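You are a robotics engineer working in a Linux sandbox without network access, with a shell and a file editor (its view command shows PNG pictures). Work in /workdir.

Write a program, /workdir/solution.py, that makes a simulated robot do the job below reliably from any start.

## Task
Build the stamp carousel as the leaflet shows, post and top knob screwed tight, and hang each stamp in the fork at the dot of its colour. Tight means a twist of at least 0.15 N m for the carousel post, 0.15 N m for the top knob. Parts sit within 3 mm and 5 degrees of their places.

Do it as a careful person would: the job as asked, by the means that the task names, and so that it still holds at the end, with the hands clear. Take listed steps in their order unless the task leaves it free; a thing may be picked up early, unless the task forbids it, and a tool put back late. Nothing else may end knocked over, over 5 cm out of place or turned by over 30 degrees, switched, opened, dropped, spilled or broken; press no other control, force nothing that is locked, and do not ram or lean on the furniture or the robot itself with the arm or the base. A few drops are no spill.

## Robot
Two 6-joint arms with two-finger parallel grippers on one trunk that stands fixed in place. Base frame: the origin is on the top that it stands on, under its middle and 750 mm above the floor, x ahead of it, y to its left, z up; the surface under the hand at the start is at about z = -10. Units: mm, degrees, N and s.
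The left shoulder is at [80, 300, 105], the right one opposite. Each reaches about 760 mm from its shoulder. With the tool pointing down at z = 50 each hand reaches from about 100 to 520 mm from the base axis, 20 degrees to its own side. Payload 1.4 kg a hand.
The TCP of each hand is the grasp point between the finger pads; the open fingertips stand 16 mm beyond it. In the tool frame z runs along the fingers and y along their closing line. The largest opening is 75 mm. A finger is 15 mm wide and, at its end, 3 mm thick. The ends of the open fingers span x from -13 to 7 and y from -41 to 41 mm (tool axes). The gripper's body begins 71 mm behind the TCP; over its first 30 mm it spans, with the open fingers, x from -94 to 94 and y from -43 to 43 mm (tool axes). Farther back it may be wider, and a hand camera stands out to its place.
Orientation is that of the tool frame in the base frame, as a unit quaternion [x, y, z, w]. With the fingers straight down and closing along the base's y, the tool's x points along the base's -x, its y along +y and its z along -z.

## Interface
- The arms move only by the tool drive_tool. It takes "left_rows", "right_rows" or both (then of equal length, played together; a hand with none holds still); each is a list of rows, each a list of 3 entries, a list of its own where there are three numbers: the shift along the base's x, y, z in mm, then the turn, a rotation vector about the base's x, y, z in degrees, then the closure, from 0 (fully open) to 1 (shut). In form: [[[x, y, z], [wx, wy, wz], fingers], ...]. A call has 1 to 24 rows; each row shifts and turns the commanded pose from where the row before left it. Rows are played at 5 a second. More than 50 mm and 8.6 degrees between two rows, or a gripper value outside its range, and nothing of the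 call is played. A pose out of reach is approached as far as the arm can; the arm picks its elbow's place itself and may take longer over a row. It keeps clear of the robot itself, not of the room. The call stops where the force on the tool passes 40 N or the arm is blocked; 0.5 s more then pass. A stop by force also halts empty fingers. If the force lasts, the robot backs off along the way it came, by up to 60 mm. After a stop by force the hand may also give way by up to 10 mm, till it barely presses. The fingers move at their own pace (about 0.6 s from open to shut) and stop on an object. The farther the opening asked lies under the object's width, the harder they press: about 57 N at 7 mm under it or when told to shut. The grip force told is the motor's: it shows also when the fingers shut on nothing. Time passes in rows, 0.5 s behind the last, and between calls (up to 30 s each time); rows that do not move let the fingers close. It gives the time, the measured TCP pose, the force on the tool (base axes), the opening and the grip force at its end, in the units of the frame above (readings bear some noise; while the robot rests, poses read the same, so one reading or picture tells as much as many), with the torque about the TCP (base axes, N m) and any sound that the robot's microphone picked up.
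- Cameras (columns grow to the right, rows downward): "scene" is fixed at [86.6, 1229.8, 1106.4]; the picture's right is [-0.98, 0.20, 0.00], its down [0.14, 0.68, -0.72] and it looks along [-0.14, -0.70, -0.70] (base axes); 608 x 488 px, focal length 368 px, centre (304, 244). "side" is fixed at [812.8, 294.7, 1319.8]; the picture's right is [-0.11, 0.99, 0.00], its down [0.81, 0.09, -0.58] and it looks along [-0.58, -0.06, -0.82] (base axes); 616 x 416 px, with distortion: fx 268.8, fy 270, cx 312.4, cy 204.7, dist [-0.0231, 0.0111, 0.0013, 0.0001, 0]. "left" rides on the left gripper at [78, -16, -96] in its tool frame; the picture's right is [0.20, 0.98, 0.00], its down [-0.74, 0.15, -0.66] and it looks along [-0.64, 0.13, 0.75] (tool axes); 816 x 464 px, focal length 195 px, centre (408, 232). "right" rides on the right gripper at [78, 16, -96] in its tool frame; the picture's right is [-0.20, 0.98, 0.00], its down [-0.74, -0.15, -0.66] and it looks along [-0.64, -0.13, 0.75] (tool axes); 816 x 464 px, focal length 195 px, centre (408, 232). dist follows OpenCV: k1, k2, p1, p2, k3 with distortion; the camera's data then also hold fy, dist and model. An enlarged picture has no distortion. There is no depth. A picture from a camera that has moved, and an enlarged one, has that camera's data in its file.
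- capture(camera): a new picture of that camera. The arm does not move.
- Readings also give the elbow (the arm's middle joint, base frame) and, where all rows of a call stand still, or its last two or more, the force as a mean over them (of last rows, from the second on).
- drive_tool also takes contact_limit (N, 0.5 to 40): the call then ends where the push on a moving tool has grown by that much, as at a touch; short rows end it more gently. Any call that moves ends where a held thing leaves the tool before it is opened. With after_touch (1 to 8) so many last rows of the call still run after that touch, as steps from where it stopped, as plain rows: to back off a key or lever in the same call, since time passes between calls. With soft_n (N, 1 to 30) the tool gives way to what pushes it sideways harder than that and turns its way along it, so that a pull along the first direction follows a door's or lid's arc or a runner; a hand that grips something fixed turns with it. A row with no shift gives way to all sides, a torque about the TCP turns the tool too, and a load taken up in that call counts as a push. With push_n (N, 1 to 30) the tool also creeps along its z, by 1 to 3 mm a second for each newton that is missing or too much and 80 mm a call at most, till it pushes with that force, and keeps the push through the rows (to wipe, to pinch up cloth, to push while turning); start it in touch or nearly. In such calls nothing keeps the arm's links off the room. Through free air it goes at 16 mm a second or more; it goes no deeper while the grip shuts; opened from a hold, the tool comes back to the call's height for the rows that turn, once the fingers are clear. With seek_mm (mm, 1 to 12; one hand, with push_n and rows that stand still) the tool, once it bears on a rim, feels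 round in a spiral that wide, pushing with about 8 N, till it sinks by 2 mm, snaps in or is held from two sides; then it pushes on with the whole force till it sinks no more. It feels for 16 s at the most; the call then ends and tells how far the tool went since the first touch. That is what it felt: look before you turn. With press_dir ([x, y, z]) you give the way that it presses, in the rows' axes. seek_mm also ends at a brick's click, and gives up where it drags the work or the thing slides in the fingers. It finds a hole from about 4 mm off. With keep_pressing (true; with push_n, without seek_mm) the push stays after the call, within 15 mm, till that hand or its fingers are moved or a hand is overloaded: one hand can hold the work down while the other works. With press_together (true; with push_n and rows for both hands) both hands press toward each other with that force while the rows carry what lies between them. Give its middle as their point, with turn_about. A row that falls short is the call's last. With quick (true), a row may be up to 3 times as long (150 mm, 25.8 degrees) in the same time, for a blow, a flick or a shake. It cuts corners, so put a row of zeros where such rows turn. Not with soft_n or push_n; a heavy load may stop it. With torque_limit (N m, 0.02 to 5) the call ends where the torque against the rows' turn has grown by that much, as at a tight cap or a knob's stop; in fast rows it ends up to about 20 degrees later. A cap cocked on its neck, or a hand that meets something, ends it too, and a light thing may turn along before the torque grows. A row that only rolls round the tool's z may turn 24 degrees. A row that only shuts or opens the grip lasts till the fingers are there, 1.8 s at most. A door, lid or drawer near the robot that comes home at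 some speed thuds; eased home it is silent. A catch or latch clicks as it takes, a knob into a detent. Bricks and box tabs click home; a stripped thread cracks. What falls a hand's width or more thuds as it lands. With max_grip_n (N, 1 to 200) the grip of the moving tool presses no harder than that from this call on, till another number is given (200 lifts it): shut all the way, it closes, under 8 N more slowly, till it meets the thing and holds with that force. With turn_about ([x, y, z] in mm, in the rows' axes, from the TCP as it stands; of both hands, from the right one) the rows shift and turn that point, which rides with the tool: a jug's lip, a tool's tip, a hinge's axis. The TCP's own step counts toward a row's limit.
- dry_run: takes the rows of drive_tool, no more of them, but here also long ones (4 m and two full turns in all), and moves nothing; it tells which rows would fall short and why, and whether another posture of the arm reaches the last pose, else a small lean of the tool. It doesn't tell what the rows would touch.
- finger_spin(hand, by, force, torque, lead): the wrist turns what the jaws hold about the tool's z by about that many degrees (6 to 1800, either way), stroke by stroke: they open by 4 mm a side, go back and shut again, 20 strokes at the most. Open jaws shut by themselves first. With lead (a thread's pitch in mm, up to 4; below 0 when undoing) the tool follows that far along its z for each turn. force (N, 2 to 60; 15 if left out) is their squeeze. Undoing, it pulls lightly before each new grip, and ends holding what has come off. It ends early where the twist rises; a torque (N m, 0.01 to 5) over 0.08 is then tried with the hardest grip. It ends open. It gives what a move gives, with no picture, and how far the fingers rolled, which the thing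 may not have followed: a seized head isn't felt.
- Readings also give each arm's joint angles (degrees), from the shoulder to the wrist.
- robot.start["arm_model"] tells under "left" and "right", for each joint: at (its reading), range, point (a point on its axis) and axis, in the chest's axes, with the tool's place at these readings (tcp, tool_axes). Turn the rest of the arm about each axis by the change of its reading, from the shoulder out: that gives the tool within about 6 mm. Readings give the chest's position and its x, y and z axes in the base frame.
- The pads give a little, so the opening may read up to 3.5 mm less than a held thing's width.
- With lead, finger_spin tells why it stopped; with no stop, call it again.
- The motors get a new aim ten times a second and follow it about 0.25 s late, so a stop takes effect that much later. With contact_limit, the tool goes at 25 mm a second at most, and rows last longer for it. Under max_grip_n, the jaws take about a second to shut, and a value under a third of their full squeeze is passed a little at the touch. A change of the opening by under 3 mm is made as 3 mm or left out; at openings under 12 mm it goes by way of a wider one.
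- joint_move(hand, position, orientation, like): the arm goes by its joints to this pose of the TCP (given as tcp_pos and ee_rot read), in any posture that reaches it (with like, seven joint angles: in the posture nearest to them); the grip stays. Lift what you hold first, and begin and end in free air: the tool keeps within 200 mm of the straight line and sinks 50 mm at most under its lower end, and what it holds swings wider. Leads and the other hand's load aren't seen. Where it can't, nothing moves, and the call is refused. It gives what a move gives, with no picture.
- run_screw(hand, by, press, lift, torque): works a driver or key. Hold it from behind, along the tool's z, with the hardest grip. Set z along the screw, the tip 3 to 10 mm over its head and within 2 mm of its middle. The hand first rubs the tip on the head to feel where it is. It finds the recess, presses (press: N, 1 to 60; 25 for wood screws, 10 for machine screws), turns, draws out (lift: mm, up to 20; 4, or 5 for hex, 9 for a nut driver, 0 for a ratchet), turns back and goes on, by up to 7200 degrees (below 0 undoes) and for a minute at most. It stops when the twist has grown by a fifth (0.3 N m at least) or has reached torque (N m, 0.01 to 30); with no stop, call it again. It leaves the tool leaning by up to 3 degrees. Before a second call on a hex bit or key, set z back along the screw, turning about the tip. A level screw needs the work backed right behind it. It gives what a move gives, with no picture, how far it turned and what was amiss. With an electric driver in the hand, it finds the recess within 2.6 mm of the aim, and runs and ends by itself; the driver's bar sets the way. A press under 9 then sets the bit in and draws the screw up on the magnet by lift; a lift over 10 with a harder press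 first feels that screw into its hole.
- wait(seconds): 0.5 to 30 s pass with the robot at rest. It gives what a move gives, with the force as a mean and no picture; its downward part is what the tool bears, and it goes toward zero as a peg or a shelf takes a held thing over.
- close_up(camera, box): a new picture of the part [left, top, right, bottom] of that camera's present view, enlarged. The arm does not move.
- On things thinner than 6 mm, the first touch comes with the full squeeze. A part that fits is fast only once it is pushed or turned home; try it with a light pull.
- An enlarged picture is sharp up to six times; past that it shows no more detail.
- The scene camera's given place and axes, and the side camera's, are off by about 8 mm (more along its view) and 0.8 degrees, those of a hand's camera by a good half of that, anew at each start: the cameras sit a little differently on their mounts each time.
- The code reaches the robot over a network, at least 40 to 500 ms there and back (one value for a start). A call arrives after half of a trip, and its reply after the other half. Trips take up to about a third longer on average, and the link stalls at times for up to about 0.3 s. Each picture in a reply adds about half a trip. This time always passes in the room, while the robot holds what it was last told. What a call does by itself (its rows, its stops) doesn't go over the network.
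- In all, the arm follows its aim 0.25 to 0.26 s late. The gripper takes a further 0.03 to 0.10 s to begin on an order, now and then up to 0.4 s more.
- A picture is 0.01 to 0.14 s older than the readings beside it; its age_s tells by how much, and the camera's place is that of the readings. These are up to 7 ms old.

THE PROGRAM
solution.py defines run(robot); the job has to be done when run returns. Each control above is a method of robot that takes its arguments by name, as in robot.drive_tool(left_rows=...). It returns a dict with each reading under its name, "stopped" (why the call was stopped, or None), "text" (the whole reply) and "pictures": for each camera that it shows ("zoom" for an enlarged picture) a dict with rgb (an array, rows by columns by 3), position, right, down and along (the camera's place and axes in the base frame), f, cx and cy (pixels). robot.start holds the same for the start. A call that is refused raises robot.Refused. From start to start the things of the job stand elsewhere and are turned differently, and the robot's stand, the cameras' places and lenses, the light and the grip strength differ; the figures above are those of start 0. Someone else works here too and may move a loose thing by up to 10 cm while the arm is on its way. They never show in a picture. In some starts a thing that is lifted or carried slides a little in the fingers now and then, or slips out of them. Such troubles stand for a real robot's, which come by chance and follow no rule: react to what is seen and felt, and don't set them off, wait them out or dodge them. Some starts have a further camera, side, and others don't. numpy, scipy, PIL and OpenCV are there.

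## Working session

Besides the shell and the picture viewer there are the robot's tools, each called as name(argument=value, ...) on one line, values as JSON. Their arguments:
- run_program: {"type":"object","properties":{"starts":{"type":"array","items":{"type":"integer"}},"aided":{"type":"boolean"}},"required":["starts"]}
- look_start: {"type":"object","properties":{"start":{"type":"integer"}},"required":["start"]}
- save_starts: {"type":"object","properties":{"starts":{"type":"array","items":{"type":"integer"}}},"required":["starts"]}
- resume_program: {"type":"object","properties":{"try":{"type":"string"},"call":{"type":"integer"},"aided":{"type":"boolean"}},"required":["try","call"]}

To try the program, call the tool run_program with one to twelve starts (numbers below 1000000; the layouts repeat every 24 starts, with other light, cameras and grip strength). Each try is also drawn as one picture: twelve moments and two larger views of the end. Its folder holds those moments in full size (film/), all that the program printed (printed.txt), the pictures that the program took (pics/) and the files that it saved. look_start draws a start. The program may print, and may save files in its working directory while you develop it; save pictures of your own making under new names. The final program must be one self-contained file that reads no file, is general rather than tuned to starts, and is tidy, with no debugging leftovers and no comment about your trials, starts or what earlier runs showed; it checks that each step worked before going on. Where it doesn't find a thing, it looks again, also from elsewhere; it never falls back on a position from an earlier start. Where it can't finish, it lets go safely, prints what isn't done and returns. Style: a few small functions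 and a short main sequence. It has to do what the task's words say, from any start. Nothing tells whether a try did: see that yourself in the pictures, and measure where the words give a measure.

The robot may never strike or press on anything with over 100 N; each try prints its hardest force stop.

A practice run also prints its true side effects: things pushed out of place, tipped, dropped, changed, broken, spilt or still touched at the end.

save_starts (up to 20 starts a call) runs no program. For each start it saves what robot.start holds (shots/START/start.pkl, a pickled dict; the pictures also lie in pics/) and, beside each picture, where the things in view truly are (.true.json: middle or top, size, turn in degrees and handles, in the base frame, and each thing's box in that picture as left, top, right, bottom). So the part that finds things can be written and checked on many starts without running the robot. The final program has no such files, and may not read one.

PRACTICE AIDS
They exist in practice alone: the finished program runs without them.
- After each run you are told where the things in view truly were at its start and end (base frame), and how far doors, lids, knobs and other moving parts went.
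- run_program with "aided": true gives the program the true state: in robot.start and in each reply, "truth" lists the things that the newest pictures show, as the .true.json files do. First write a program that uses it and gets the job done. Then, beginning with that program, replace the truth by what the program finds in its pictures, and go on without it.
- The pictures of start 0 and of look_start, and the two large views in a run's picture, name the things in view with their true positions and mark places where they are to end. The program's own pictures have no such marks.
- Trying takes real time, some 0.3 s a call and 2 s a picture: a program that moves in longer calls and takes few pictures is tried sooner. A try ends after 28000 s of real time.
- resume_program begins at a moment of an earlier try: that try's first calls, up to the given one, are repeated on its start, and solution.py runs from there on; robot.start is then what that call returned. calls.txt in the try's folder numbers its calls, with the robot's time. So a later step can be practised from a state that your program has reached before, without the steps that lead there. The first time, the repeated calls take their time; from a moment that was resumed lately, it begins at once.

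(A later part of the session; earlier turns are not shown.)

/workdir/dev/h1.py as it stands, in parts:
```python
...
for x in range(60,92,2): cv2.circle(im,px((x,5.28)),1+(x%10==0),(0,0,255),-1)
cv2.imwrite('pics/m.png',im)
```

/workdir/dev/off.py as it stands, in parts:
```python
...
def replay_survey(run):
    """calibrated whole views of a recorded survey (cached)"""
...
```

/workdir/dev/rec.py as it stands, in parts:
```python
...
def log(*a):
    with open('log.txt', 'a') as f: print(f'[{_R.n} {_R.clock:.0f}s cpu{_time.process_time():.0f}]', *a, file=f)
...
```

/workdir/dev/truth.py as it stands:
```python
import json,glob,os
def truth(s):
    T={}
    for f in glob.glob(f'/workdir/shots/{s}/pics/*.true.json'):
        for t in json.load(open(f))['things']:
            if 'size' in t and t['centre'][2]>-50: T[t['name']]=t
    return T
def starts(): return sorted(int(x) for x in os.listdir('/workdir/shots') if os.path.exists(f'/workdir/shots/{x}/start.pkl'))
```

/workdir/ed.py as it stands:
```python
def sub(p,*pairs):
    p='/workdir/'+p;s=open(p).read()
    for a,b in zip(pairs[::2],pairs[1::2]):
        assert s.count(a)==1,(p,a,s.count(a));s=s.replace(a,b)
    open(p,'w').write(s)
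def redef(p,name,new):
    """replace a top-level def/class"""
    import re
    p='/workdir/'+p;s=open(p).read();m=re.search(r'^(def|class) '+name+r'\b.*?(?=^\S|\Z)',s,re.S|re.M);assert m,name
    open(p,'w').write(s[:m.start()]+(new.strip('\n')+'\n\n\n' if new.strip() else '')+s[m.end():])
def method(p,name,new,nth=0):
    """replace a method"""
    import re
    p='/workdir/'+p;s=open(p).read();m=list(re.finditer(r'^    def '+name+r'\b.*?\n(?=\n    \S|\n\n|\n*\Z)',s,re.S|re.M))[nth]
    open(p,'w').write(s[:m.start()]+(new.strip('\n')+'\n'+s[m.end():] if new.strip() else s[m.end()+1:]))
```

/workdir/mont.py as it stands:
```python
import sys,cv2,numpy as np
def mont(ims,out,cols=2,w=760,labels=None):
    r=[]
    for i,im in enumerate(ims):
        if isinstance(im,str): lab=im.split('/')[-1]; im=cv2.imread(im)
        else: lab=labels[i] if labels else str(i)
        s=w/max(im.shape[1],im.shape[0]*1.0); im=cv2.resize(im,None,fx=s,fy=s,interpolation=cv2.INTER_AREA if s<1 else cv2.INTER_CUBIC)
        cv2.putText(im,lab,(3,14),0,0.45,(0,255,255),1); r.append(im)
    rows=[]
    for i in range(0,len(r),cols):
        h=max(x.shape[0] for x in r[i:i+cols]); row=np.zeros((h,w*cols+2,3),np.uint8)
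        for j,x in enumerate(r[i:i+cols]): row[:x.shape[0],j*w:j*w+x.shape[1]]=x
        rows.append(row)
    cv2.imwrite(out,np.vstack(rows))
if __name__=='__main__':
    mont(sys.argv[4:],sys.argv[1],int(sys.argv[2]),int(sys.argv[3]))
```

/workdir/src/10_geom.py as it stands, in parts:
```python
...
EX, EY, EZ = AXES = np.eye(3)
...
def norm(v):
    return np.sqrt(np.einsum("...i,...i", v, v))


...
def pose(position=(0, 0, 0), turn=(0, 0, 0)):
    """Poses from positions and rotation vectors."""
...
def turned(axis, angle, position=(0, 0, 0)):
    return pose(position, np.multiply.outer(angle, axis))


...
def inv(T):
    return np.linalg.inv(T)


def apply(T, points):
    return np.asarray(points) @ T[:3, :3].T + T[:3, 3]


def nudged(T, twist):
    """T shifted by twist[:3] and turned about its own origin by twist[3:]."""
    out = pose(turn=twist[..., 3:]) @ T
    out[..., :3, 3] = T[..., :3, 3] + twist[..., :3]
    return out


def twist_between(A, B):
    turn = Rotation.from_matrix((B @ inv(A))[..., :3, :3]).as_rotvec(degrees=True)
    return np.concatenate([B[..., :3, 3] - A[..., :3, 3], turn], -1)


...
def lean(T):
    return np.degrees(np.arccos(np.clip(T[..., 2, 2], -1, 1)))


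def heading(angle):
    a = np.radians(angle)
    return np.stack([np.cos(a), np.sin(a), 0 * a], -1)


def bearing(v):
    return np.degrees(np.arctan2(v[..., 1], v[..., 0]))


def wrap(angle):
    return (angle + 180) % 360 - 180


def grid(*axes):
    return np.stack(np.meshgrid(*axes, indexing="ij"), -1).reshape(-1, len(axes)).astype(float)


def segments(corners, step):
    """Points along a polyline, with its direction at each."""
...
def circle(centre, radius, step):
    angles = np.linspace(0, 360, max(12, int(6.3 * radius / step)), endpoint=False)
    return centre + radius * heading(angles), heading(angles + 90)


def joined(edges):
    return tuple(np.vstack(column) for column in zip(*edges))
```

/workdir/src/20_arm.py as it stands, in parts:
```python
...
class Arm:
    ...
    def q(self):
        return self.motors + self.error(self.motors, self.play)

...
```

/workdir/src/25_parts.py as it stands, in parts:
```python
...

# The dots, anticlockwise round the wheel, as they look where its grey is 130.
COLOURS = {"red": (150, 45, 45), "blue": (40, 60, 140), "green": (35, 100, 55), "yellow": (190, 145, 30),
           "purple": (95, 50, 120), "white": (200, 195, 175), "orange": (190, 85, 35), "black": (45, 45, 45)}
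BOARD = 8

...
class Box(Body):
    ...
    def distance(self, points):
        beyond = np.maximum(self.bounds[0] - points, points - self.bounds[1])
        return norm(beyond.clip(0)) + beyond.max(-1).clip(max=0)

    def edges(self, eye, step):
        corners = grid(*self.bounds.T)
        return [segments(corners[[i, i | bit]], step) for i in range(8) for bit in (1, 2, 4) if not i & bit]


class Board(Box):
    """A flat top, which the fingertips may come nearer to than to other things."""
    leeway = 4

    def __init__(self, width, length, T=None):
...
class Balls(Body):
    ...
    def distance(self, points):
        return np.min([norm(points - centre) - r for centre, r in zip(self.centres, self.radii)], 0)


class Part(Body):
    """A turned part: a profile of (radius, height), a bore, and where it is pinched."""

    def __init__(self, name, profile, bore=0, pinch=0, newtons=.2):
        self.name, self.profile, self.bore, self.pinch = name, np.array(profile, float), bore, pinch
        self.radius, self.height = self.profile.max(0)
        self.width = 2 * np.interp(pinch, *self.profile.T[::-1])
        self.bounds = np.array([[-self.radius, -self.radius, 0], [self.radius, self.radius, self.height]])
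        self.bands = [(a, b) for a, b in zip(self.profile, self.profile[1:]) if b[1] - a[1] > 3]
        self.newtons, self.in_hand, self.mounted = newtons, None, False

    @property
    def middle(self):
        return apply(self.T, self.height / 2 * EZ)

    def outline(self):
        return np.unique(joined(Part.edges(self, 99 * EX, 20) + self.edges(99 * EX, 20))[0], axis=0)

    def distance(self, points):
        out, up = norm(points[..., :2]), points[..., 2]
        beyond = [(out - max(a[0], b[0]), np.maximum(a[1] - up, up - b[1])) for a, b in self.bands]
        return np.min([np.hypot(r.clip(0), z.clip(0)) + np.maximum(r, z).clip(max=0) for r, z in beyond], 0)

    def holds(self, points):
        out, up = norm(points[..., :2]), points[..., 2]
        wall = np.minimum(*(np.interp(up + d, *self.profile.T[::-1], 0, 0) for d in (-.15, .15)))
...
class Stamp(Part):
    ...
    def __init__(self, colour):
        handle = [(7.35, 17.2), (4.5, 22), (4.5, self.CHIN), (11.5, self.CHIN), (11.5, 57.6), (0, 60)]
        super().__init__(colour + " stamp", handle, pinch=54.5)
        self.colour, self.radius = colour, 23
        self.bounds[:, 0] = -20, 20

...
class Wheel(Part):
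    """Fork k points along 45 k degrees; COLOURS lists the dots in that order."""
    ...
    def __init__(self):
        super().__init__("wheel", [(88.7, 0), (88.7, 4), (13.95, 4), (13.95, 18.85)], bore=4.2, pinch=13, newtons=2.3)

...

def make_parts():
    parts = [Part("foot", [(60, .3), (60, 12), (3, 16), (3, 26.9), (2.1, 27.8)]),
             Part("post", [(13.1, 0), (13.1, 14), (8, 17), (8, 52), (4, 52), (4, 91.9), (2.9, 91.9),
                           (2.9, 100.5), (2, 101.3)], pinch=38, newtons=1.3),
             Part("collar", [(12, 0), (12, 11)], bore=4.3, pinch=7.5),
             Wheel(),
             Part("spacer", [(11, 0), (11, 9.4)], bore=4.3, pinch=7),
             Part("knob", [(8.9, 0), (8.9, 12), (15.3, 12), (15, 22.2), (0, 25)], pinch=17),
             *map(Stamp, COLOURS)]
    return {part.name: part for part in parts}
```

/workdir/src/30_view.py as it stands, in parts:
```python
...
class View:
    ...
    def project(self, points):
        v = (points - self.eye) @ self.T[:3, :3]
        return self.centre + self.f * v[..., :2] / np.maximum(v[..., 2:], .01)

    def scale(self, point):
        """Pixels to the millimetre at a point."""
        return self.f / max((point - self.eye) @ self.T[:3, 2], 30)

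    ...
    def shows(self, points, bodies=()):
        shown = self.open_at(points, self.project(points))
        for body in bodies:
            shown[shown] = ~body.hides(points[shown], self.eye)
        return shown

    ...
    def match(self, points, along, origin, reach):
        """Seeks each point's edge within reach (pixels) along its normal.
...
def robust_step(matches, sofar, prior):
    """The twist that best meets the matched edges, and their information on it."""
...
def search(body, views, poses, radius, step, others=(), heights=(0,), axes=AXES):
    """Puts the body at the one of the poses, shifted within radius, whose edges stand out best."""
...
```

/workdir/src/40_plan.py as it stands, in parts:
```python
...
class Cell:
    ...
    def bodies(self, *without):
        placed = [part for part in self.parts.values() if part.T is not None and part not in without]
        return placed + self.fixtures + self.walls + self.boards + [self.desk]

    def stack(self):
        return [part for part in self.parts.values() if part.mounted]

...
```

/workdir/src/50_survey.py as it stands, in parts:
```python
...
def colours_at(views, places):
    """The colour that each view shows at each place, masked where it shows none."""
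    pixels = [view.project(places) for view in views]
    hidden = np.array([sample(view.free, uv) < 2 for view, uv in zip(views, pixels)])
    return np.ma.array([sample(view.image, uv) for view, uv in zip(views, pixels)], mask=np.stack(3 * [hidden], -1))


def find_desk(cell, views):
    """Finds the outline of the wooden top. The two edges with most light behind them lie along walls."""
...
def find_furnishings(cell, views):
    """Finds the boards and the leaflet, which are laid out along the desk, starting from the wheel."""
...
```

```bash
cd /workdir && cat ed.py && cat dev/g3.py | head -30; cat dev/sim.py; ls runs | tr '\n' ' '; du -sh runs; df -h . | tail -1
```

```text
def sub(p,*pairs):
    p='/workdir/'+p;s=open(p).read()
    for a,b in zip(pairs[::2],pairs[1::2]):
        assert s.count(a)==1,(p,a,s.count(a));s=s.replace(a,b)
    open(p,'w').write(s)
def redef(p,name,new):
    """replace a top-level def/class"""
    import re
    p='/workdir/'+p;s=open(p).read();m=re.search(r'^(def|class) '+name+r'\b.*?(?=^\S|\Z)',s,re.S|re.M);assert m,name
    open(p,'w').write(s[:m.start()]+(new.strip('\n')+'\n\n\n' if new.strip() else '')+s[m.end():])
def method(p,name,new,nth=0):
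    """replace a method"""
    import re
    p='/workdir/'+p;s=open(p).read();m=list(re.finditer(r'^    def '+name+r'\b.*?\n(?=\n    \S|\n\n|\n*\Z)',s,re.S|re.M))[nth]
    open(p,'w').write(s[:m.start()]+(new.strip('\n')+'\n'+s[m.end():] if new.strip() else s[m.end()+1:]))
_sl = sight_landmark
def sight_landmark(arm, whole, body, spot):
    return _sl(arm, whole, body, spot)
@harness
def run(robot):
    cell = Cell(robot); aided_survey(cell); out = []
    for arm in cell.arms:
        for q in (LOOKOUTS * (1 if arm.name == "left" else MIRROR))[[8, 6, 4, 3, 1, 0]] if arm.ready else []:
            travel(cell, arm, q + arm.calibration[0]); w = View(arm); out.append(('whole', arm.name, (w.n, w.T, w.tool, w.gap)))
            for n in cell.parts:
                if n not in ('foot', 'wheel') and (t := true_of(n)):
                    at = apply(cell.G, t['centre'])
                    if w.shows(at[None], cell.fixtures)[0] and norm(at - w.eye) < 480:
                        v = View(arm, at, 130 if n == 'post' else 100); out.append((n, arm.name, (v.n, v.T, v.tool, v.gap)))
    _pk.dump(dict(views=out, G=cell.G, truth={n: true_of(n) for n in cell.parts}, balance={a.name: a.balance for a in cell.arms}), open('out.pkl', 'wb'))
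"""planner-only simulation on true layouts"""
from off import *
import off,traceback
from truth import truth,starts
NAMES={'foot':'carousel foot','post':'carousel post','collar':'brass collar','wheel':'stamp wheel','spacer':'nylon spacer','knob':'top knob'}
class Rob: pass
def drive(s,aims,pace=1.,rest=4,**o):
    s.motors=s.aim=np.array(aims[-1]);s.gap=s.opening if s.opening else getattr(s,'w',0);s.twist=.1 if o.get('max_grip_n',200)<100 or pace==1 else .5
    if s.load:s.load.T=s.tool@s.load.in_hand
Arm.drive=drive;Arm.lead=lambda s,q,sense:0*q+1e-6*sense
Arm.settle=lambda s,g,t=0:s.follow(s.solve(g)[None])
for f in('refit','refit_stack','measure_load','check_round','look_at_stack','check_seat'):setattr(off,f,lambda *a,**k:None)
out=[];_r=off.reach_for;_s=off.set_aside;_t=off.travel
def rf(cell,arm,part,hold):
    arm.w=part.width;r=_r(cell,arm,part,hold);out.append(f"{arm.name[0].upper()}{180-np.degrees(np.arctan2(-hold[2,0],hold[2,2]))%360:.0f}");return r
off.reach_for=rf
def sa(cell,part,*a):out.append('('+part.name[:3]);_s(cell,part,*a);out.append(')')
off.set_aside=sa
def make(s):
    T=truth(s);rob=Rob();rob.start=pickle.load(open(f'/workdir/shots/{s}/start.pkl','rb'));cell=Cell(rob);rng=np.random.default_rng(s)
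    z0=T['carousel foot']['foot_top_z'][0]
    for n,p in cell.parts.items():
        t=T.get(NAMES.get(n)) or next((t for m,t in T.items() if m.endswith('stamp') and n.endswith('stamp') and m.split()[0]==n.split()[0]),None)
        if not t:continue
        ax=(EY if t['tilt']>90 and 'stamp' in n else EX)*rng.choice([-1,1])
        p.T=turned(EZ,t['yaw']-90*(n=='wheel'),np.array(t['centre'])-z0*EZ)@turned(ax,t['tilt'])@pose(-p.height/2*EZ)
    K=cell.parts['wheel'].T@turned(EZ,90);K[2,3]=8;y=bearing(K[:3,0]);y=min((-90,-139,180,-180),key=lambda a:abs(a-y))
    cell.boards=[Board(230,270,K@pose((18.5,-26,0))),Board(150,250,K@pose((473.5,-38,0)))]
    D=turned(EZ,y,apply(K,(268,-40,-8)));cell.desk=Board(1200,800,D);cell.walls=[Box((0,-2000,0),(500,2000,2000),D@turned(EZ,a)@pose(d*EX)) for a,d in((90,400),(180,600))]
    L=T.get('carousel leaflet');cell.fixtures.append(Leaflet((turned(EZ,L['yaw'],(*L['centre'][:2],0))@pose(-96.5*EY) if L else D@pose((0,190,0)))@turned(EX,-26.7)))
    cell.parts['foot'].mounted=True
    for a in cell.arms:
        a.calibration[3,2]=-z0
        if a.name=='left' or cell.parts['foot'].T[1,3]<60:a.ready=True;a.berth=PARKED;a.motors=PARKED.copy()
    return cell
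if __name__=='__main__':
  for s in [int(x) for x in sys.argv[1:]] or starts():
    cell=make(s);out.clear();t0=time.time()
    for step,n in steps():
        p=cell.parts[n];out.append(' '+(n[:3] if step is not screw else '@')+':')
        if p.T is None:continue
        try:step(cell,p)
        except Trouble as e:
            out.append(f'!!{e} {[x.name for x in traceback.extract_tb(e.__traceback__)][2:]}')
            if step is not hang:break
            for a in cell.arms:a.load=None;a.motors=a.berth.copy()
            p.T=None
    print(s,''.join(out),f'{time.time()-t0:.0f}s',flush=True)
003_start0 004_start0 007_start25 007_start4 007_start53 008_start53 009_start17 009_start3 010_start53 011_start0 011_start1 011_start20 012_start16 013_start12 013_start7 014_start16 014_start4 014_start5 014_start7 014_start8 015_start5 015_start8 016_start5 016_start7 017_start5 017_start7 018_start5 019_start16 019_start5 019_start8 020_start13 020_start18 020_start19 020_start2 020_start21 020_start22 020_start3 021_start16 021_start5 021_start8 022_start16 022_start5 022_start8 1.6G	runs
/dev/vda        252G  3.5G   78G   5% /
```

```bash
cd /workdir && cat > dev/i1.py <<'E'
from off import *
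NAMES={'foot':'carousel foot','post':'carousel post','collar':'brass collar','wheel':'stamp wheel','spacer':'nylon spacer','knob':'top knob'}
def tof(T,n):return T.get(NAMES.get(n)) or next((t for m,t in T.items() if m.endswith('stamp') and n.endswith('stamp') and m.split()[0]==n.split()[0]),None)
if __name__=='__main__':
  rows=[]
  for run in sys.argv[1:]:
    cell,views,T=replay_survey(run);row=[[],[]]
    cnt=[]
    for n in cell.parts:
        if n in('foot','wheel'):continue
        t=tof(T,n);V=sorted([v for v in views if t and v.shows(t['at'][None])[0]],key=lambda v:norm(v.eye-t['at']));cnt.append(len(V))
        for r,v in zip(row,[V[0],V[-1]] if V else [None,None]):
            r.append(cv2.resize(cv2.getRectSubPix(np.uint8(v.image[...,::-1].clip(0,255)),(62,62),tuple(v.project(t['at']))),None,fx=2,fy=2) if v else np.zeros((124,124,3),np.uint8))
    rows+=[np.hstack(r) for r in row];print(run,cnt)
  cv2.imwrite('pics/m.png',np.vstack(rows))
E
python3 dev/i1.py 020_start{2,3,13,18,19} | grep -v '\[('
```

```text
020_start2 [11, 16, 8, 10, 11, 11, 9, 13, 10, 11, 7, 12]
020_start3 right []
020_start3 [7, 5, 4, 3, 7, 8, 5, 7, 6, 7, 5, 8]
020_start13 right []
020_start13 [7, 8, 6, 5, 7, 8, 5, 9, 6, 7, 5, 8]
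020_start18 right []
020_start18 [8, 6, 7, 5, 6, 8, 5, 8, 7, 6, 4, 6]
020_start19 [12, 11, 8, 7, 11, 13, 12, 10, 10, 12, 7, 11]
```

View /workdir/pics/m.png

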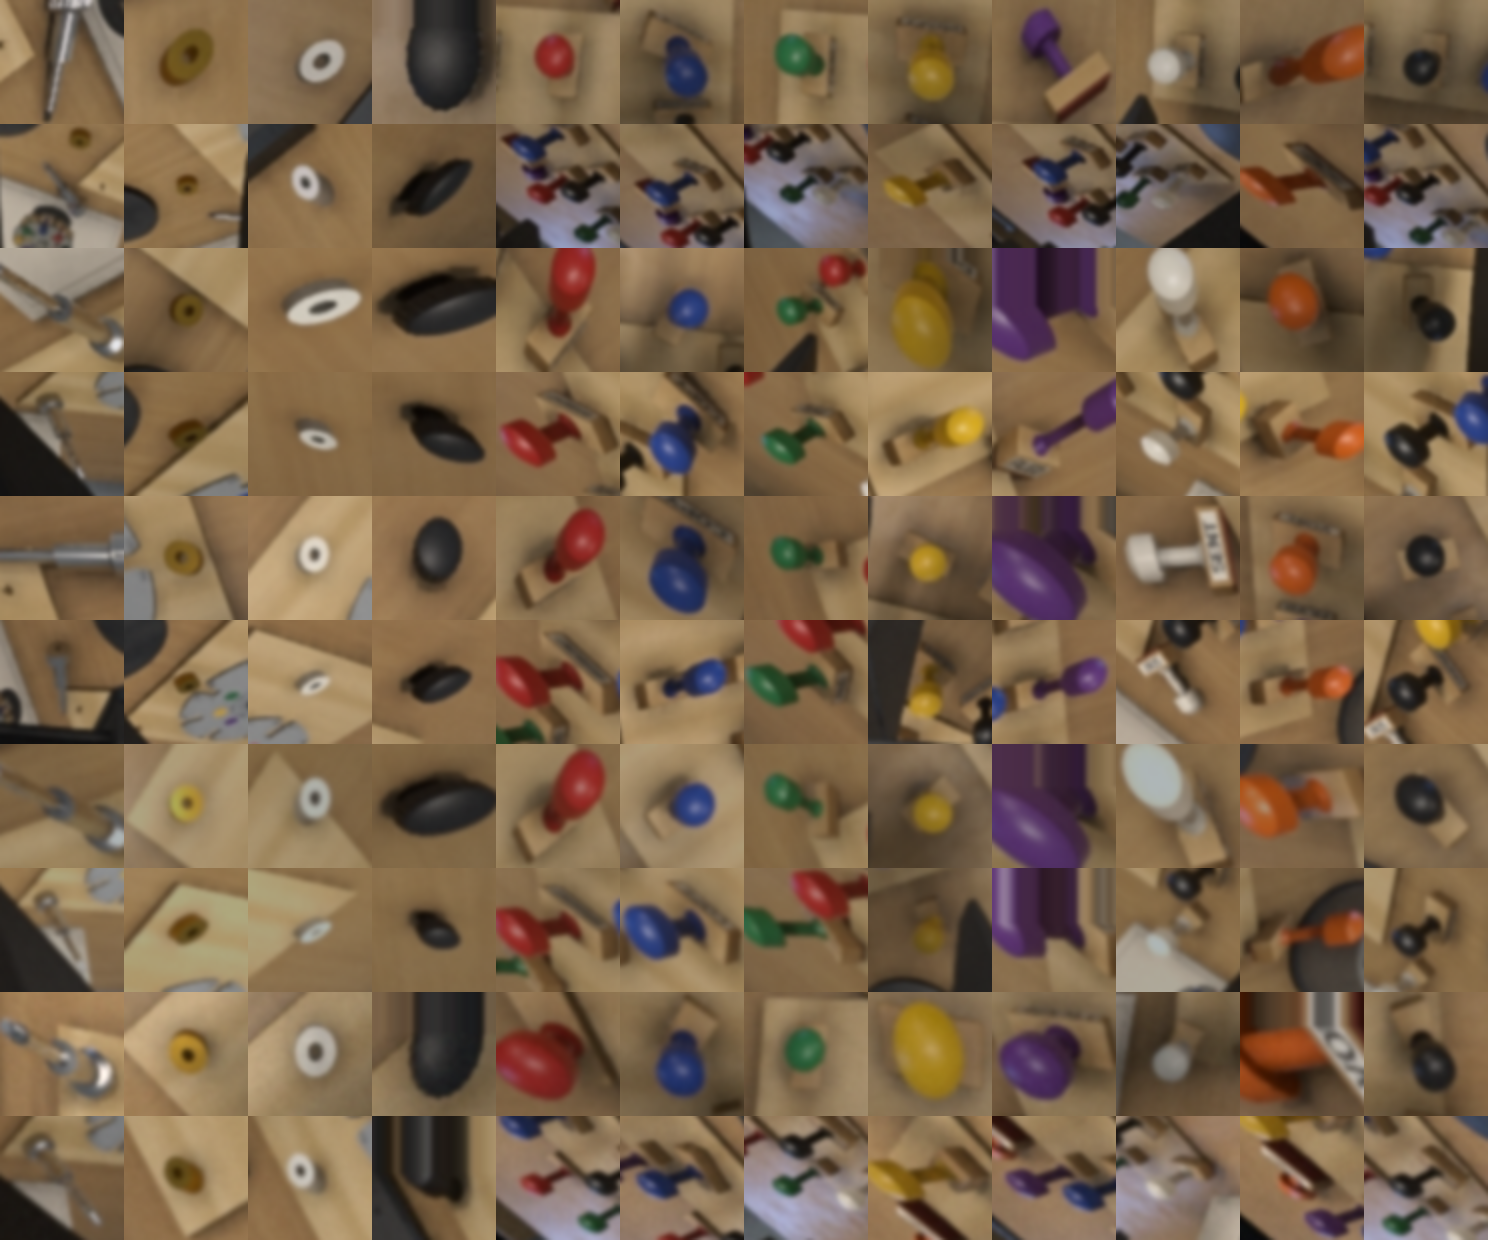

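```bash
cd /workdir && cat > dev/i2.py <<'E'
from off import *
from i1 import tof
import collections
D=collections.defaultdict(list)
for run in ['011_start0','011_start1','011_start20','012_start16','013_start7','013_start12','015_start5','015_start8']+[f'020_start{s}' for s in (2,3,13,18,19,21,22)]:
    cell,views,T=replay_survey(run)
    for n,p in cell.parts.items():
        t=tof(T,n)
        if n in('foot','wheel') or not t or (t['tilt']>5)!=(n=='post'):continue
        at=t['at']+(23*EZ if 'stamp' in n else 0 if n=='post' else 4*EZ)
        pts=at+circle(0*EZ,3 if n=='post' else 7,9)[0]
        c=colours_at(views,pts).reshape(-1,3);D[n].append(c.data[~c.mask[:,0]])
        if n in('collar','spacer'):
            c=colours_at(views,at+circle(0*EZ,24,9)[0]).reshape(-1,3);D['wood'].append(c.data[~c.mask[:,0]])
def feat(c):
    l=np.log(c+12);return np.c_[l.mean(1),l[:,0]-l[:,1],l[:,1]-l[:,2]]
for n,v in D.items():
    f=feat(np.vstack(v));q=np.percentile(f,[16,50,84],0);m=np.array([np.median(feat(x),0) for x in v if len(x)])
    print(f'{n:14}',np.median(np.vstack(v),0).round(),q[1],(q[2]-q[0])/2,'per run',m.min(0),m.max(0))
E
python3 dev/i2.py | grep -v '_start'
```

```text
post           [92. 90. 85.] [4.62 0.04 0.04] [0.24 0.03 0.04] per run [4.58 0.01 0.01] [4.75 0.06 0.07]
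collar         [93. 72. 27.] [4.24 0.23 0.8 ] [0.21 0.03 0.07] per run [4.16 0.22 0.77] [4.51 0.25 0.86]
wood           [143. 116.  80.] [4.8  0.18 0.32] [0.19 0.04 0.05] per run [4.61 0.13 0.26] [5.05 0.23 0.37]
spacer         [180. 174. 163.] [5.21 0.04 0.06] [0.11 0.01 0.02] per run [ 5.07 -0.01  0.05] [5.28 0.04 0.07]
knob           [45. 44. 44.] [4.03 0.02 0.01] [0.17 0.02 0.02] per run [ 3.95  0.01 -0.  ] [4.11 0.03 0.02]
blue stamp     [ 40.  55. 105.] [ 4.31 -0.23 -0.55] [0.18 0.07 0.06] per run [ 4.22 -0.27 -0.6 ] [ 4.37 -0.19 -0.5 ]
yellow stamp   [167. 132.  36.] [4.68 0.22 1.08] [0.18 0.02 0.17] per run [4.56 0.19 0.95] [4.77 0.23 1.18]
purple stamp   [ 84.  51. 101.] [ 4.48  0.43 -0.56] [0.18 0.07 0.11] per run [ 4.41  0.36 -0.6 ] [ 4.54  0.47 -0.45]
white stamp    [174. 168. 156.] [5.18 0.04 0.07] [0.17 0.01 0.02] per run [ 5.   -0.02  0.05] [5.28 0.05 0.08]
orange stamp   [159.  79.  35.] [4.5  0.66 0.66] [0.27 0.08 0.2 ] per run [4.44 0.56 0.46] [4.58 0.69 0.8 ]
black stamp    [36. 34. 33.] [3.83 0.04 0.03] [0.21 0.03 0.04] per run [3.76 0.03 0.01] [3.96 0.06 0.04]
red stamp      [134.  42.  37.] [4.28 0.98 0.09] [0.2  0.16 0.06] per run [4.23 0.85 0.07] [4.36 1.05 0.15]
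green stamp    [45. 88. 53.] [ 4.27 -0.53  0.43] [0.21 0.14 0.08] per run [ 4.12 -0.61  0.36] [ 4.35 -0.41  0.47]
```

```bash
cd /workdir && cp -r src src_bak22 && python3 - <<'E'
from ed import *
sub('src/25_parts.py','''# The dots, anticlockwise round the wheel, as they look where its grey is 130.
COLOURS = {"red": (150, 45, 45), "blue": (40, 60, 140), "green": (35, 100, 55), "yellow": (190, 145, 30),
           "purple": (95, 50, 120), "white": (200, 195, 175), "orange": (190, 85, 35), "black": (45, 45, 45)}
''','''# The dots, anticlockwise round the wheel, as they look where its grey is 130.
COLOURS = {"red": (140, 43, 39), "blue": (40, 57, 116), "green": (42, 92, 54), "yellow": (175, 137, 34),
           "purple": (88, 51, 107), "white": (185, 180, 166), "orange": (170, 81, 35), "black": (40, 38, 37)}
''',
'''class Part(Body):
    """A turned part: a profile of (radius, height), a bore, and where it is pinched."""

    def __init__(self, name, profile, bore=0, pinch=0, newtons=.2):
        self.name, self.profile, self.bore, self.pinch = name, np.array(profile, float), bore, pinch
''','''class Group(Body):
    """Parts that move as one with the first of them."""

    def __init__(self, parts):
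        self.first, self.bounds = parts[0], parts[0].bounds
        self.places = {part: inv(self.T) @ part.T for part in parts}

    @property
    def T(self):
        return self.first.T

    @T.setter
    def T(self, T):
        for part, place in self.places.items():
            part.T = T @ place

    def hides(self, points, eye):
        return np.any([part.hides(points, eye) for part in self.places], 0)

    def edges(self, eye, step):
        return [(apply(place, points), along @ place[:3, :3].T) for part, place in self.places.items()
                for points, along in part.edges(apply(inv(place), eye), step)]


class Part(Body):
    """A turned part: a profile of (radius, height), where it is pinched, and the tilts it may rest at."""

    def __init__(self, name, profile, bore=0, pinch=0, newtons=.2, rgb=None, rests=()):
        self.name, self.profile, self.bore, self.pinch = name, np.array(profile, float), bore, pinch
        self.rgb, self.rests = rgb, turned(EX, [0, *rests])
''',
'''        super().__init__(colour + " stamp", handle, pinch=54.5)
        self.colour, self.radius = colour, 23
''','''        super().__init__(colour + " stamp", handle, pinch=54.5, rgb=COLOURS[colour], rests=(78, 88, 97))
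        self.colour, self.radius, self.rests = colour, 23, np.vstack([self.rests, turned(EY, [19, 102])])
''',
'[(88.7, 0), (88.7, 4),','[(89.3, 0), (89.3, 4),')
method('src/25_parts.py','outline','''
    def outline(self):
        return np.unique(joined(Part.edges(self, 99 * EX, 20) + self.edges(99 * EX, 20))[0], axis=0)

    def core(self):
        """Points that show the part's colour from any side."""
        heights = np.linspace(self.profile[0, 1], self.height, 12)[1:-1]
        radii = .7 * np.interp(heights, *self.profile.T[::-1])
        return np.vstack([z * EZ + r * heading(np.arange(0, 360, 600 / r)) for z, r in zip(heights, radii)])
''')
method('src/25_parts.py','edges','''
    def edges(self, eye, step):
        found = [circle(self.height * EZ, r, step) for r in (self.bore, self.width / 2)]
        rim = self.radius * heading(np.linspace(6, 39, 5))
        slot = np.array([(self.SLOT_END, self.SLOT_HALF, 0), (82.5, self.SLOT_HALF, 0)])
        points, along = joined([circle(self.DOT_RING * EX, 7.9, step), segments(rim - self.PLATE * EZ, step),
                                segments(np.vstack([slot[::-1] * (1, -1, 1), slot, rim]), step)])
        return found + [(apply(T, points + self.PLATE * EZ), apply(T, along)) for T in turned(EZ, 45 * np.arange(8))]
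''',-1)
redef('src/25_parts.py','make_parts','''
def make_parts():
    post = [(13.1, 0), (13.1, 14), (8, 17), (8, 52), (4, 52), (4, 91.9), (2.9, 91.9), (2.9, 100.5), (2, 101.3)]
    knob = [(8.9, 0), (8.9, 12), (15.3, 12), (15, 22.2), (0, 25)]
    parts = [Part("foot", [(60, .3), (60, 12), (3, 16), (3, 26.9), (2.1, 27.8)]),
             Part("post", post, pinch=38, newtons=1.3, rgb=(92, 90, 85), rests=(91, 97)),
             Part("collar", [(12, 0), (12, 11)], bore=4.3, pinch=7.5, rgb=(95, 74, 27), rests=(32, 90)),
             Wheel(),
             Part("spacer", [(11, 0), (11, 9.4)], bore=4.3, pinch=7, rgb=(180, 174, 163), rests=(32, 90)),
             Part("knob", knob, pinch=17, rgb=(45, 44, 44), rests=(25, 62, 90, 170)),
             *map(Stamp, COLOURS)]
    return {part.name: part for part in parts}
''')
redef('src/30_view.py','fit','''
def fit(body, views, spread, others=(), reach=3., frame=np.eye(4)):
    """Moves a body onto its edges in the views; spread is the doubt in its pose along the frame's axes.

    Gives the share of the edges that were met, and the information on the pose."""
    start, axes = body.T, np.kron(np.eye(2), frame[:3, :3]) / spread
    for mm in np.r_[np.geomspace(reach, .5, 5), .5]:
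        origin, matches = body.T[:3, 3], []
        for view in views:
            pixels = np.clip(mm * view.scale(origin), 2, 30)
            points, along = view.edges(body, others)
            matches.append((*view.match(points, along, origin, pixels), np.full(len(points), pixels / 4)))
        step, information, share = robust_step(matches, twist_between(start, body.T), axes @ axes.T)
        body.T = nudged(body.T, step)
    return share, information
''')
E
sed -i -E 's/fit\(\[(\w+)\], /fit(\1, /' src/*.py dev/off.py; grep -n "fit(" src/*.py | grep -v "misfit\|refit"
cat > src/55_find.py <<'E'
# ---------------------------------------------------------------- finding the small parts

def likeness(colours, rgb):
    """How well colours match a given one, from 0 to 1, allowing for shade."""
    mix = np.array([(1 / 3, 1, 0), (1 / 3, -1, 1), (1 / 3, 0, -1)], np.float32)
    wanted = np.log(np.float32(rgb) + 12) @ mix
    return np.exp(-norm((np.log(colours + 12) @ mix - wanted) / np.r_[.4, .09 + .2 * abs(wanted[1:])]) ** 2 / 2)


def votes(colours, rgb):
    """The share of the views that show a colour, for each place."""
    shown = ~colours.mask[..., 0]
    return (likeness(colours.data, rgb) * shown).sum(0) / (shown.sum(0) + 1)


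def blobs(places, strength):
    """The places of a grid where small patches stand out, the clearest first."""
    strength = ndimage.gaussian_filter(strength, (1, 1, 0)) - 1.5 * ndimage.gaussian_filter(strength, (5, 5, 0))
    while strength.max() > .06:
        place = places.reshape(-1, 3)[strength.argmax()]
        strength[norm(places - place) < 30] = 0
        yield place


def laid(part, T, spot):
    """A part's pose when it is turned like T and rests with its middle over a spot."""
    lowest = apply(T, part.outline())[:, 2].min()
    return spot @ pose(-np.r_[apply(T, part.height / 2 * EZ)[:2], lowest]) @ T


def explain(cell, views, part, place):
    """The resting pose that best explains a patch of the part's colour, and a score for it up to 1."""
    ghost, core, ranked = copy.copy(part), part.core(), []
    views = [view for view in views if view.shows(place + 12 * np.r_[AXES, -AXES]).all()]
    views = sorted(views, key=lambda view: norm(view.eye - place))[:5]
    shifts = grid(*2 * [np.linspace(-1, 1, 9) * max(6, part.height / 5)], (0, BOARD))
    for rest in part.rests if views else ():
        rest = laid(part, rest, np.eye(4))
        centre = apply(rest, core.mean(0))
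        if abs(centre[2] - place[2]) < 20:
            swings = np.arange(0, 360, 10) if lean(rest) or isinstance(part, Stamp) else [0]
            for T in turned(EZ, swings, place * (1, 1, 0)) @ pose(-centre * (1, 1, 0)) @ rest:
                tints = votes(colours_at(views, apply(T, core) + shifts[:, None]), part.rgb).mean(1)
                ranked.append((tints.max(), pose(shifts[tints.argmax()]) @ T))
    if not ranked:
        return 0, None
    best = max(tint for tint, _ in ranked)
    search(ghost, views, [T for tint, T in ranked if tint > best - .06], 2, 2)
    share = fit(ghost, views, (3, 3, 3, 4, 4, 10), reach=2.5)[0]
    tint = votes(colours_at(views, apply(ghost.T, core)), part.rgb).mean()
    return share * tint, ghost.T, share, tint


E
cat > dev/i3.py <<'E'
from off import *
from i1 import tof
ALL=['011_start0','011_start1','011_start20','012_start16','013_start7','013_start12','015_start5','015_start8']+[f'020_start{s}' for s in (2,3,13,18,19,21,22)]
if __name__=='__main__':
  for run in sys.argv[1:] or ALL:
    cell,views,T=replay_survey(run);find_desk(cell,views);find_furnishings(cell,views);t0=time.time()
    places=apply(cell.desk.T,grid(np.arange(-650,650,5),np.arange(-650,650,5),(12,20,56))).reshape(260,260,3,3)
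    colours=colours_at(views,places)
    free=np.all([b.distance(apply(inv(b.T),places))>2 for b in cell.bodies()],0)&(cell.desk.distance(apply(inv(cell.desk.T),places-150*EZ))<-10)
    print(run,time.time()-t0)
    for n,p in cell.parts.items():
        if p.T is not None:continue
        t=tof(T,n);s=''
        for k,b in zip(range(3),blobs(places,votes(colours,p.rgb)*free)):
            r=explain(cell,views,p,b)
            if r[1] is None:s+=' | -';continue
            e=apply(r[1],p.height/2*EZ)-t['at'] if t else np.zeros(3)
            s+=f" | {r[2]:.2f}*{r[3]:.2f} t{lean(r[1]):.0f} "+(f"OK {np.int32(e.round())} y{wrap(2*(bearing(r[1][:3,0])-t['turn']))/2*('stamp' in n):.0f}" if t and norm(e)<25 else f'{norm(e):.0f}')
        print(f"{n[:6]:6} t{t and t['tilt']}",s)
    print(time.time()-t0)
E
python3 dev/i3.py 020_start22 020_start2 | grep -v '\[('
```

```text
src/30_view.py:132:def fit(body, views, spread, others=(), reach=3., frame=np.eye(4)):
src/35_calib.py:54:    share, information = fit(fingers, [view], (5, 5, 5, .5, .5, .5), reach=1.5)
src/35_calib.py:98:        share, information = fit(body, [view], (30, 30, 30, 6, 6, 6 if level else .01), reach=4)
src/50_survey.py:62:        fit(body, best, (20, 20, 1, .5, .5, 5), reach=8)
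src/60_skills.py:11:    if fit(part, [view], (5, 5, 2, 3, 3, 8), others, 2)[0] < .35:
src/60_skills.py:16:        fit(part, [view], (3, 3, 1, .3, .3, 4), others, 1)
src/60_skills.py:32:    share = fit(stack, [view], (4, 4, 2, .25, .25, 3 if wheel.mounted else .01), held, 2.5)[0]
src/60_skills.py:49:        fits.append((fit(part, [view], (2, .5, 2, 2, 5, 6), reach=2.5, frame=view.tool)[0], part.T))
020_start22 0.36341094970703125
post   t0  | 0.40*0.60 t93 350 | 0.20*0.48 t101 810 | 0.24*0.53 t90 576
collar t34  | 0.63*0.63 t30 OK [ 1  0 -1] y0 | 0.46*0.34 t91 320 | -
spacer t0  | 0.70*0.71 t30 OK [1 0 4] y0 | - | 0.24*0.68 t2 479
knob   t0  | 0.56*0.53 t63 OK [ 4  4 -2] y0 | - | 0.52*0.68 t25 786
red st t0  | 0.43*0.37 t18 OK [-6 -4  1] y17 | 0.35*0.10 t78 506 | 0.46*0.07 t17 391
blue s t0  | 0.58*0.52 t2 OK [-2  1  1] y62 | 0.34*0.12 t78 326 | 0.70*0.47 t0 OK [-2  1  2] y-0
green  t88  | 0.43*0.42 t103 OK [-3  0  6] y-81 | 0.32*0.12 t85 538 | 0.25*0.16 t20 44
yellow t0  | 0.69*0.61 t1 OK [-2  1  0] y1 | 0.31*0.15 t89 429 | 0.68*0.57 t1 OK [-2  2  1] y1
purple t0  | 0.35*0.54 t19 OK [ 3 -5  1] y71 | 0.31*0.13 t77 551 | 0.37*0.41 t2 OK [  0  -8 -10] y-54
white  t0  | 0.24*0.45 t77 545 | 0.46*0.49 t17 OK [ 5 -1  0] y5 | 0.18*0.73 t77 249
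orange t0  | 0.58*0.43 t3 OK [-3  1  0] y60 | 0.29*0.09 t87 632 | 0.58*0.43 t3 OK [-3  1  0] y60
black  t0  | 0.28*0.48 t76 378 | 0.49*0.43 t1 OK [-1  1  2] y72 | 0.37*0.53 t83 473
18.47086215019226
020_start2 0.4815082550048828
post   t97  | 0.39*0.48 t1 93 | 0.40*0.53 t90 29 | 0.27*0.61 t93 645
collar t0  | 0.54*0.71 t1 OK [-1  2 -2] y-0 | 0.37*0.36 t92 301 | -
spacer t0  | 0.42*0.71 t31 OK [-2  6  3] y-0 | 0.33*0.73 t33 469 | 0.14*0.72 t1 537
knob   t0  | 0.58*0.62 t3 OK [ 0  5 -1] y-0 | 0.34*0.58 t90 604 | 0.22*0.59 t170 498
red st t0  | 0.61*0.37 t1 OK [-2 -1 -1] y-2 | 0.35*0.11 t3 517 | 0.42*0.16 t18 437
blue s t0  | 0.40*0.42 t17 OK [ 4 -2 -2] y83 | 0.31*0.10 t103 403
green  t0  | 0.60*0.34 t0 OK [-1 -1 -2] y1 | 0.32*0.08 t87 483 | 0.37*0.06 t1 372
yellow t0  | 0.63*0.60 t1 OK [-3  0 -1] y-1 | 0.30*0.07 t78 431 | 0.65*0.62 t1 OK [-3  0 -1] y-1
purple t93  | 0.36*0.47 t105 OK [-3 -2  4] y-86 | 0.28*0.13 t103 591
white  t0  | 0.37*0.32 t87 581 | 0.21*0.73 t88 417 | 0.15*0.76 t99 193
orange t0  | 0.61*0.36 t1 OK [-4  1 -2] y-0 | 0.36*0.12 t91 624 | 0.22*0.15 t87 52
black  t0  | 0.29*0.44 t105 557 | 0.29*0.54 t90 338 | 0.39*0.37 t19 OK [ 5 -2 -1] y88
28.00636649131775
```

```bash
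cd /workdir && cat > dev/i4.py <<'E'
from off import *
from i1 import tof
rows=[]
for run in sys.argv[1:]:
    cell,views,T=replay_survey(run);find_desk(cell,views);find_furnishings(cell,views)
    D=cell.desk.T@turned(EZ,90*(cell.desk.bounds[1,0]>cell.desk.bounds[1,1]))
    places=apply(D,grid(np.arange(-420,420,3),np.arange(-630,630,3),(12,56))).reshape(280,420,2,3)
    c=colours_at(views,places);med=np.ma.median(c,0).filled(0)
    free=np.all([b.distance(apply(inv(b.T),places))>2 for b in cell.bodies()],0)
    wood=votes(c,(143,116,80))
    a=np.uint8(med[:,:,0,::-1].clip(0,255)).copy();a[cv2.morphologyEx(np.uint8(free[...,0]),cv2.MORPH_GRADIENT,np.ones((2,2)))>0]=(0,255,0)
    out=[a]+[np.uint8(255*np.stack([votes(c,(40,38,37))[...,k],wood[...,k]*.6,votes(c,(185,180,166))[...,k]],-1)) for k in (0,1)]
    rows.append(np.hstack(out))
cv2.imwrite('pics/m.png',cv2.resize(np.vstack(rows),None,fx=1.3,fy=1.3))
E
python3 dev/i4.py 020_start22 020_start2 020_start19 011_start20| grep -v '\[('
```

```text
(no output)
```

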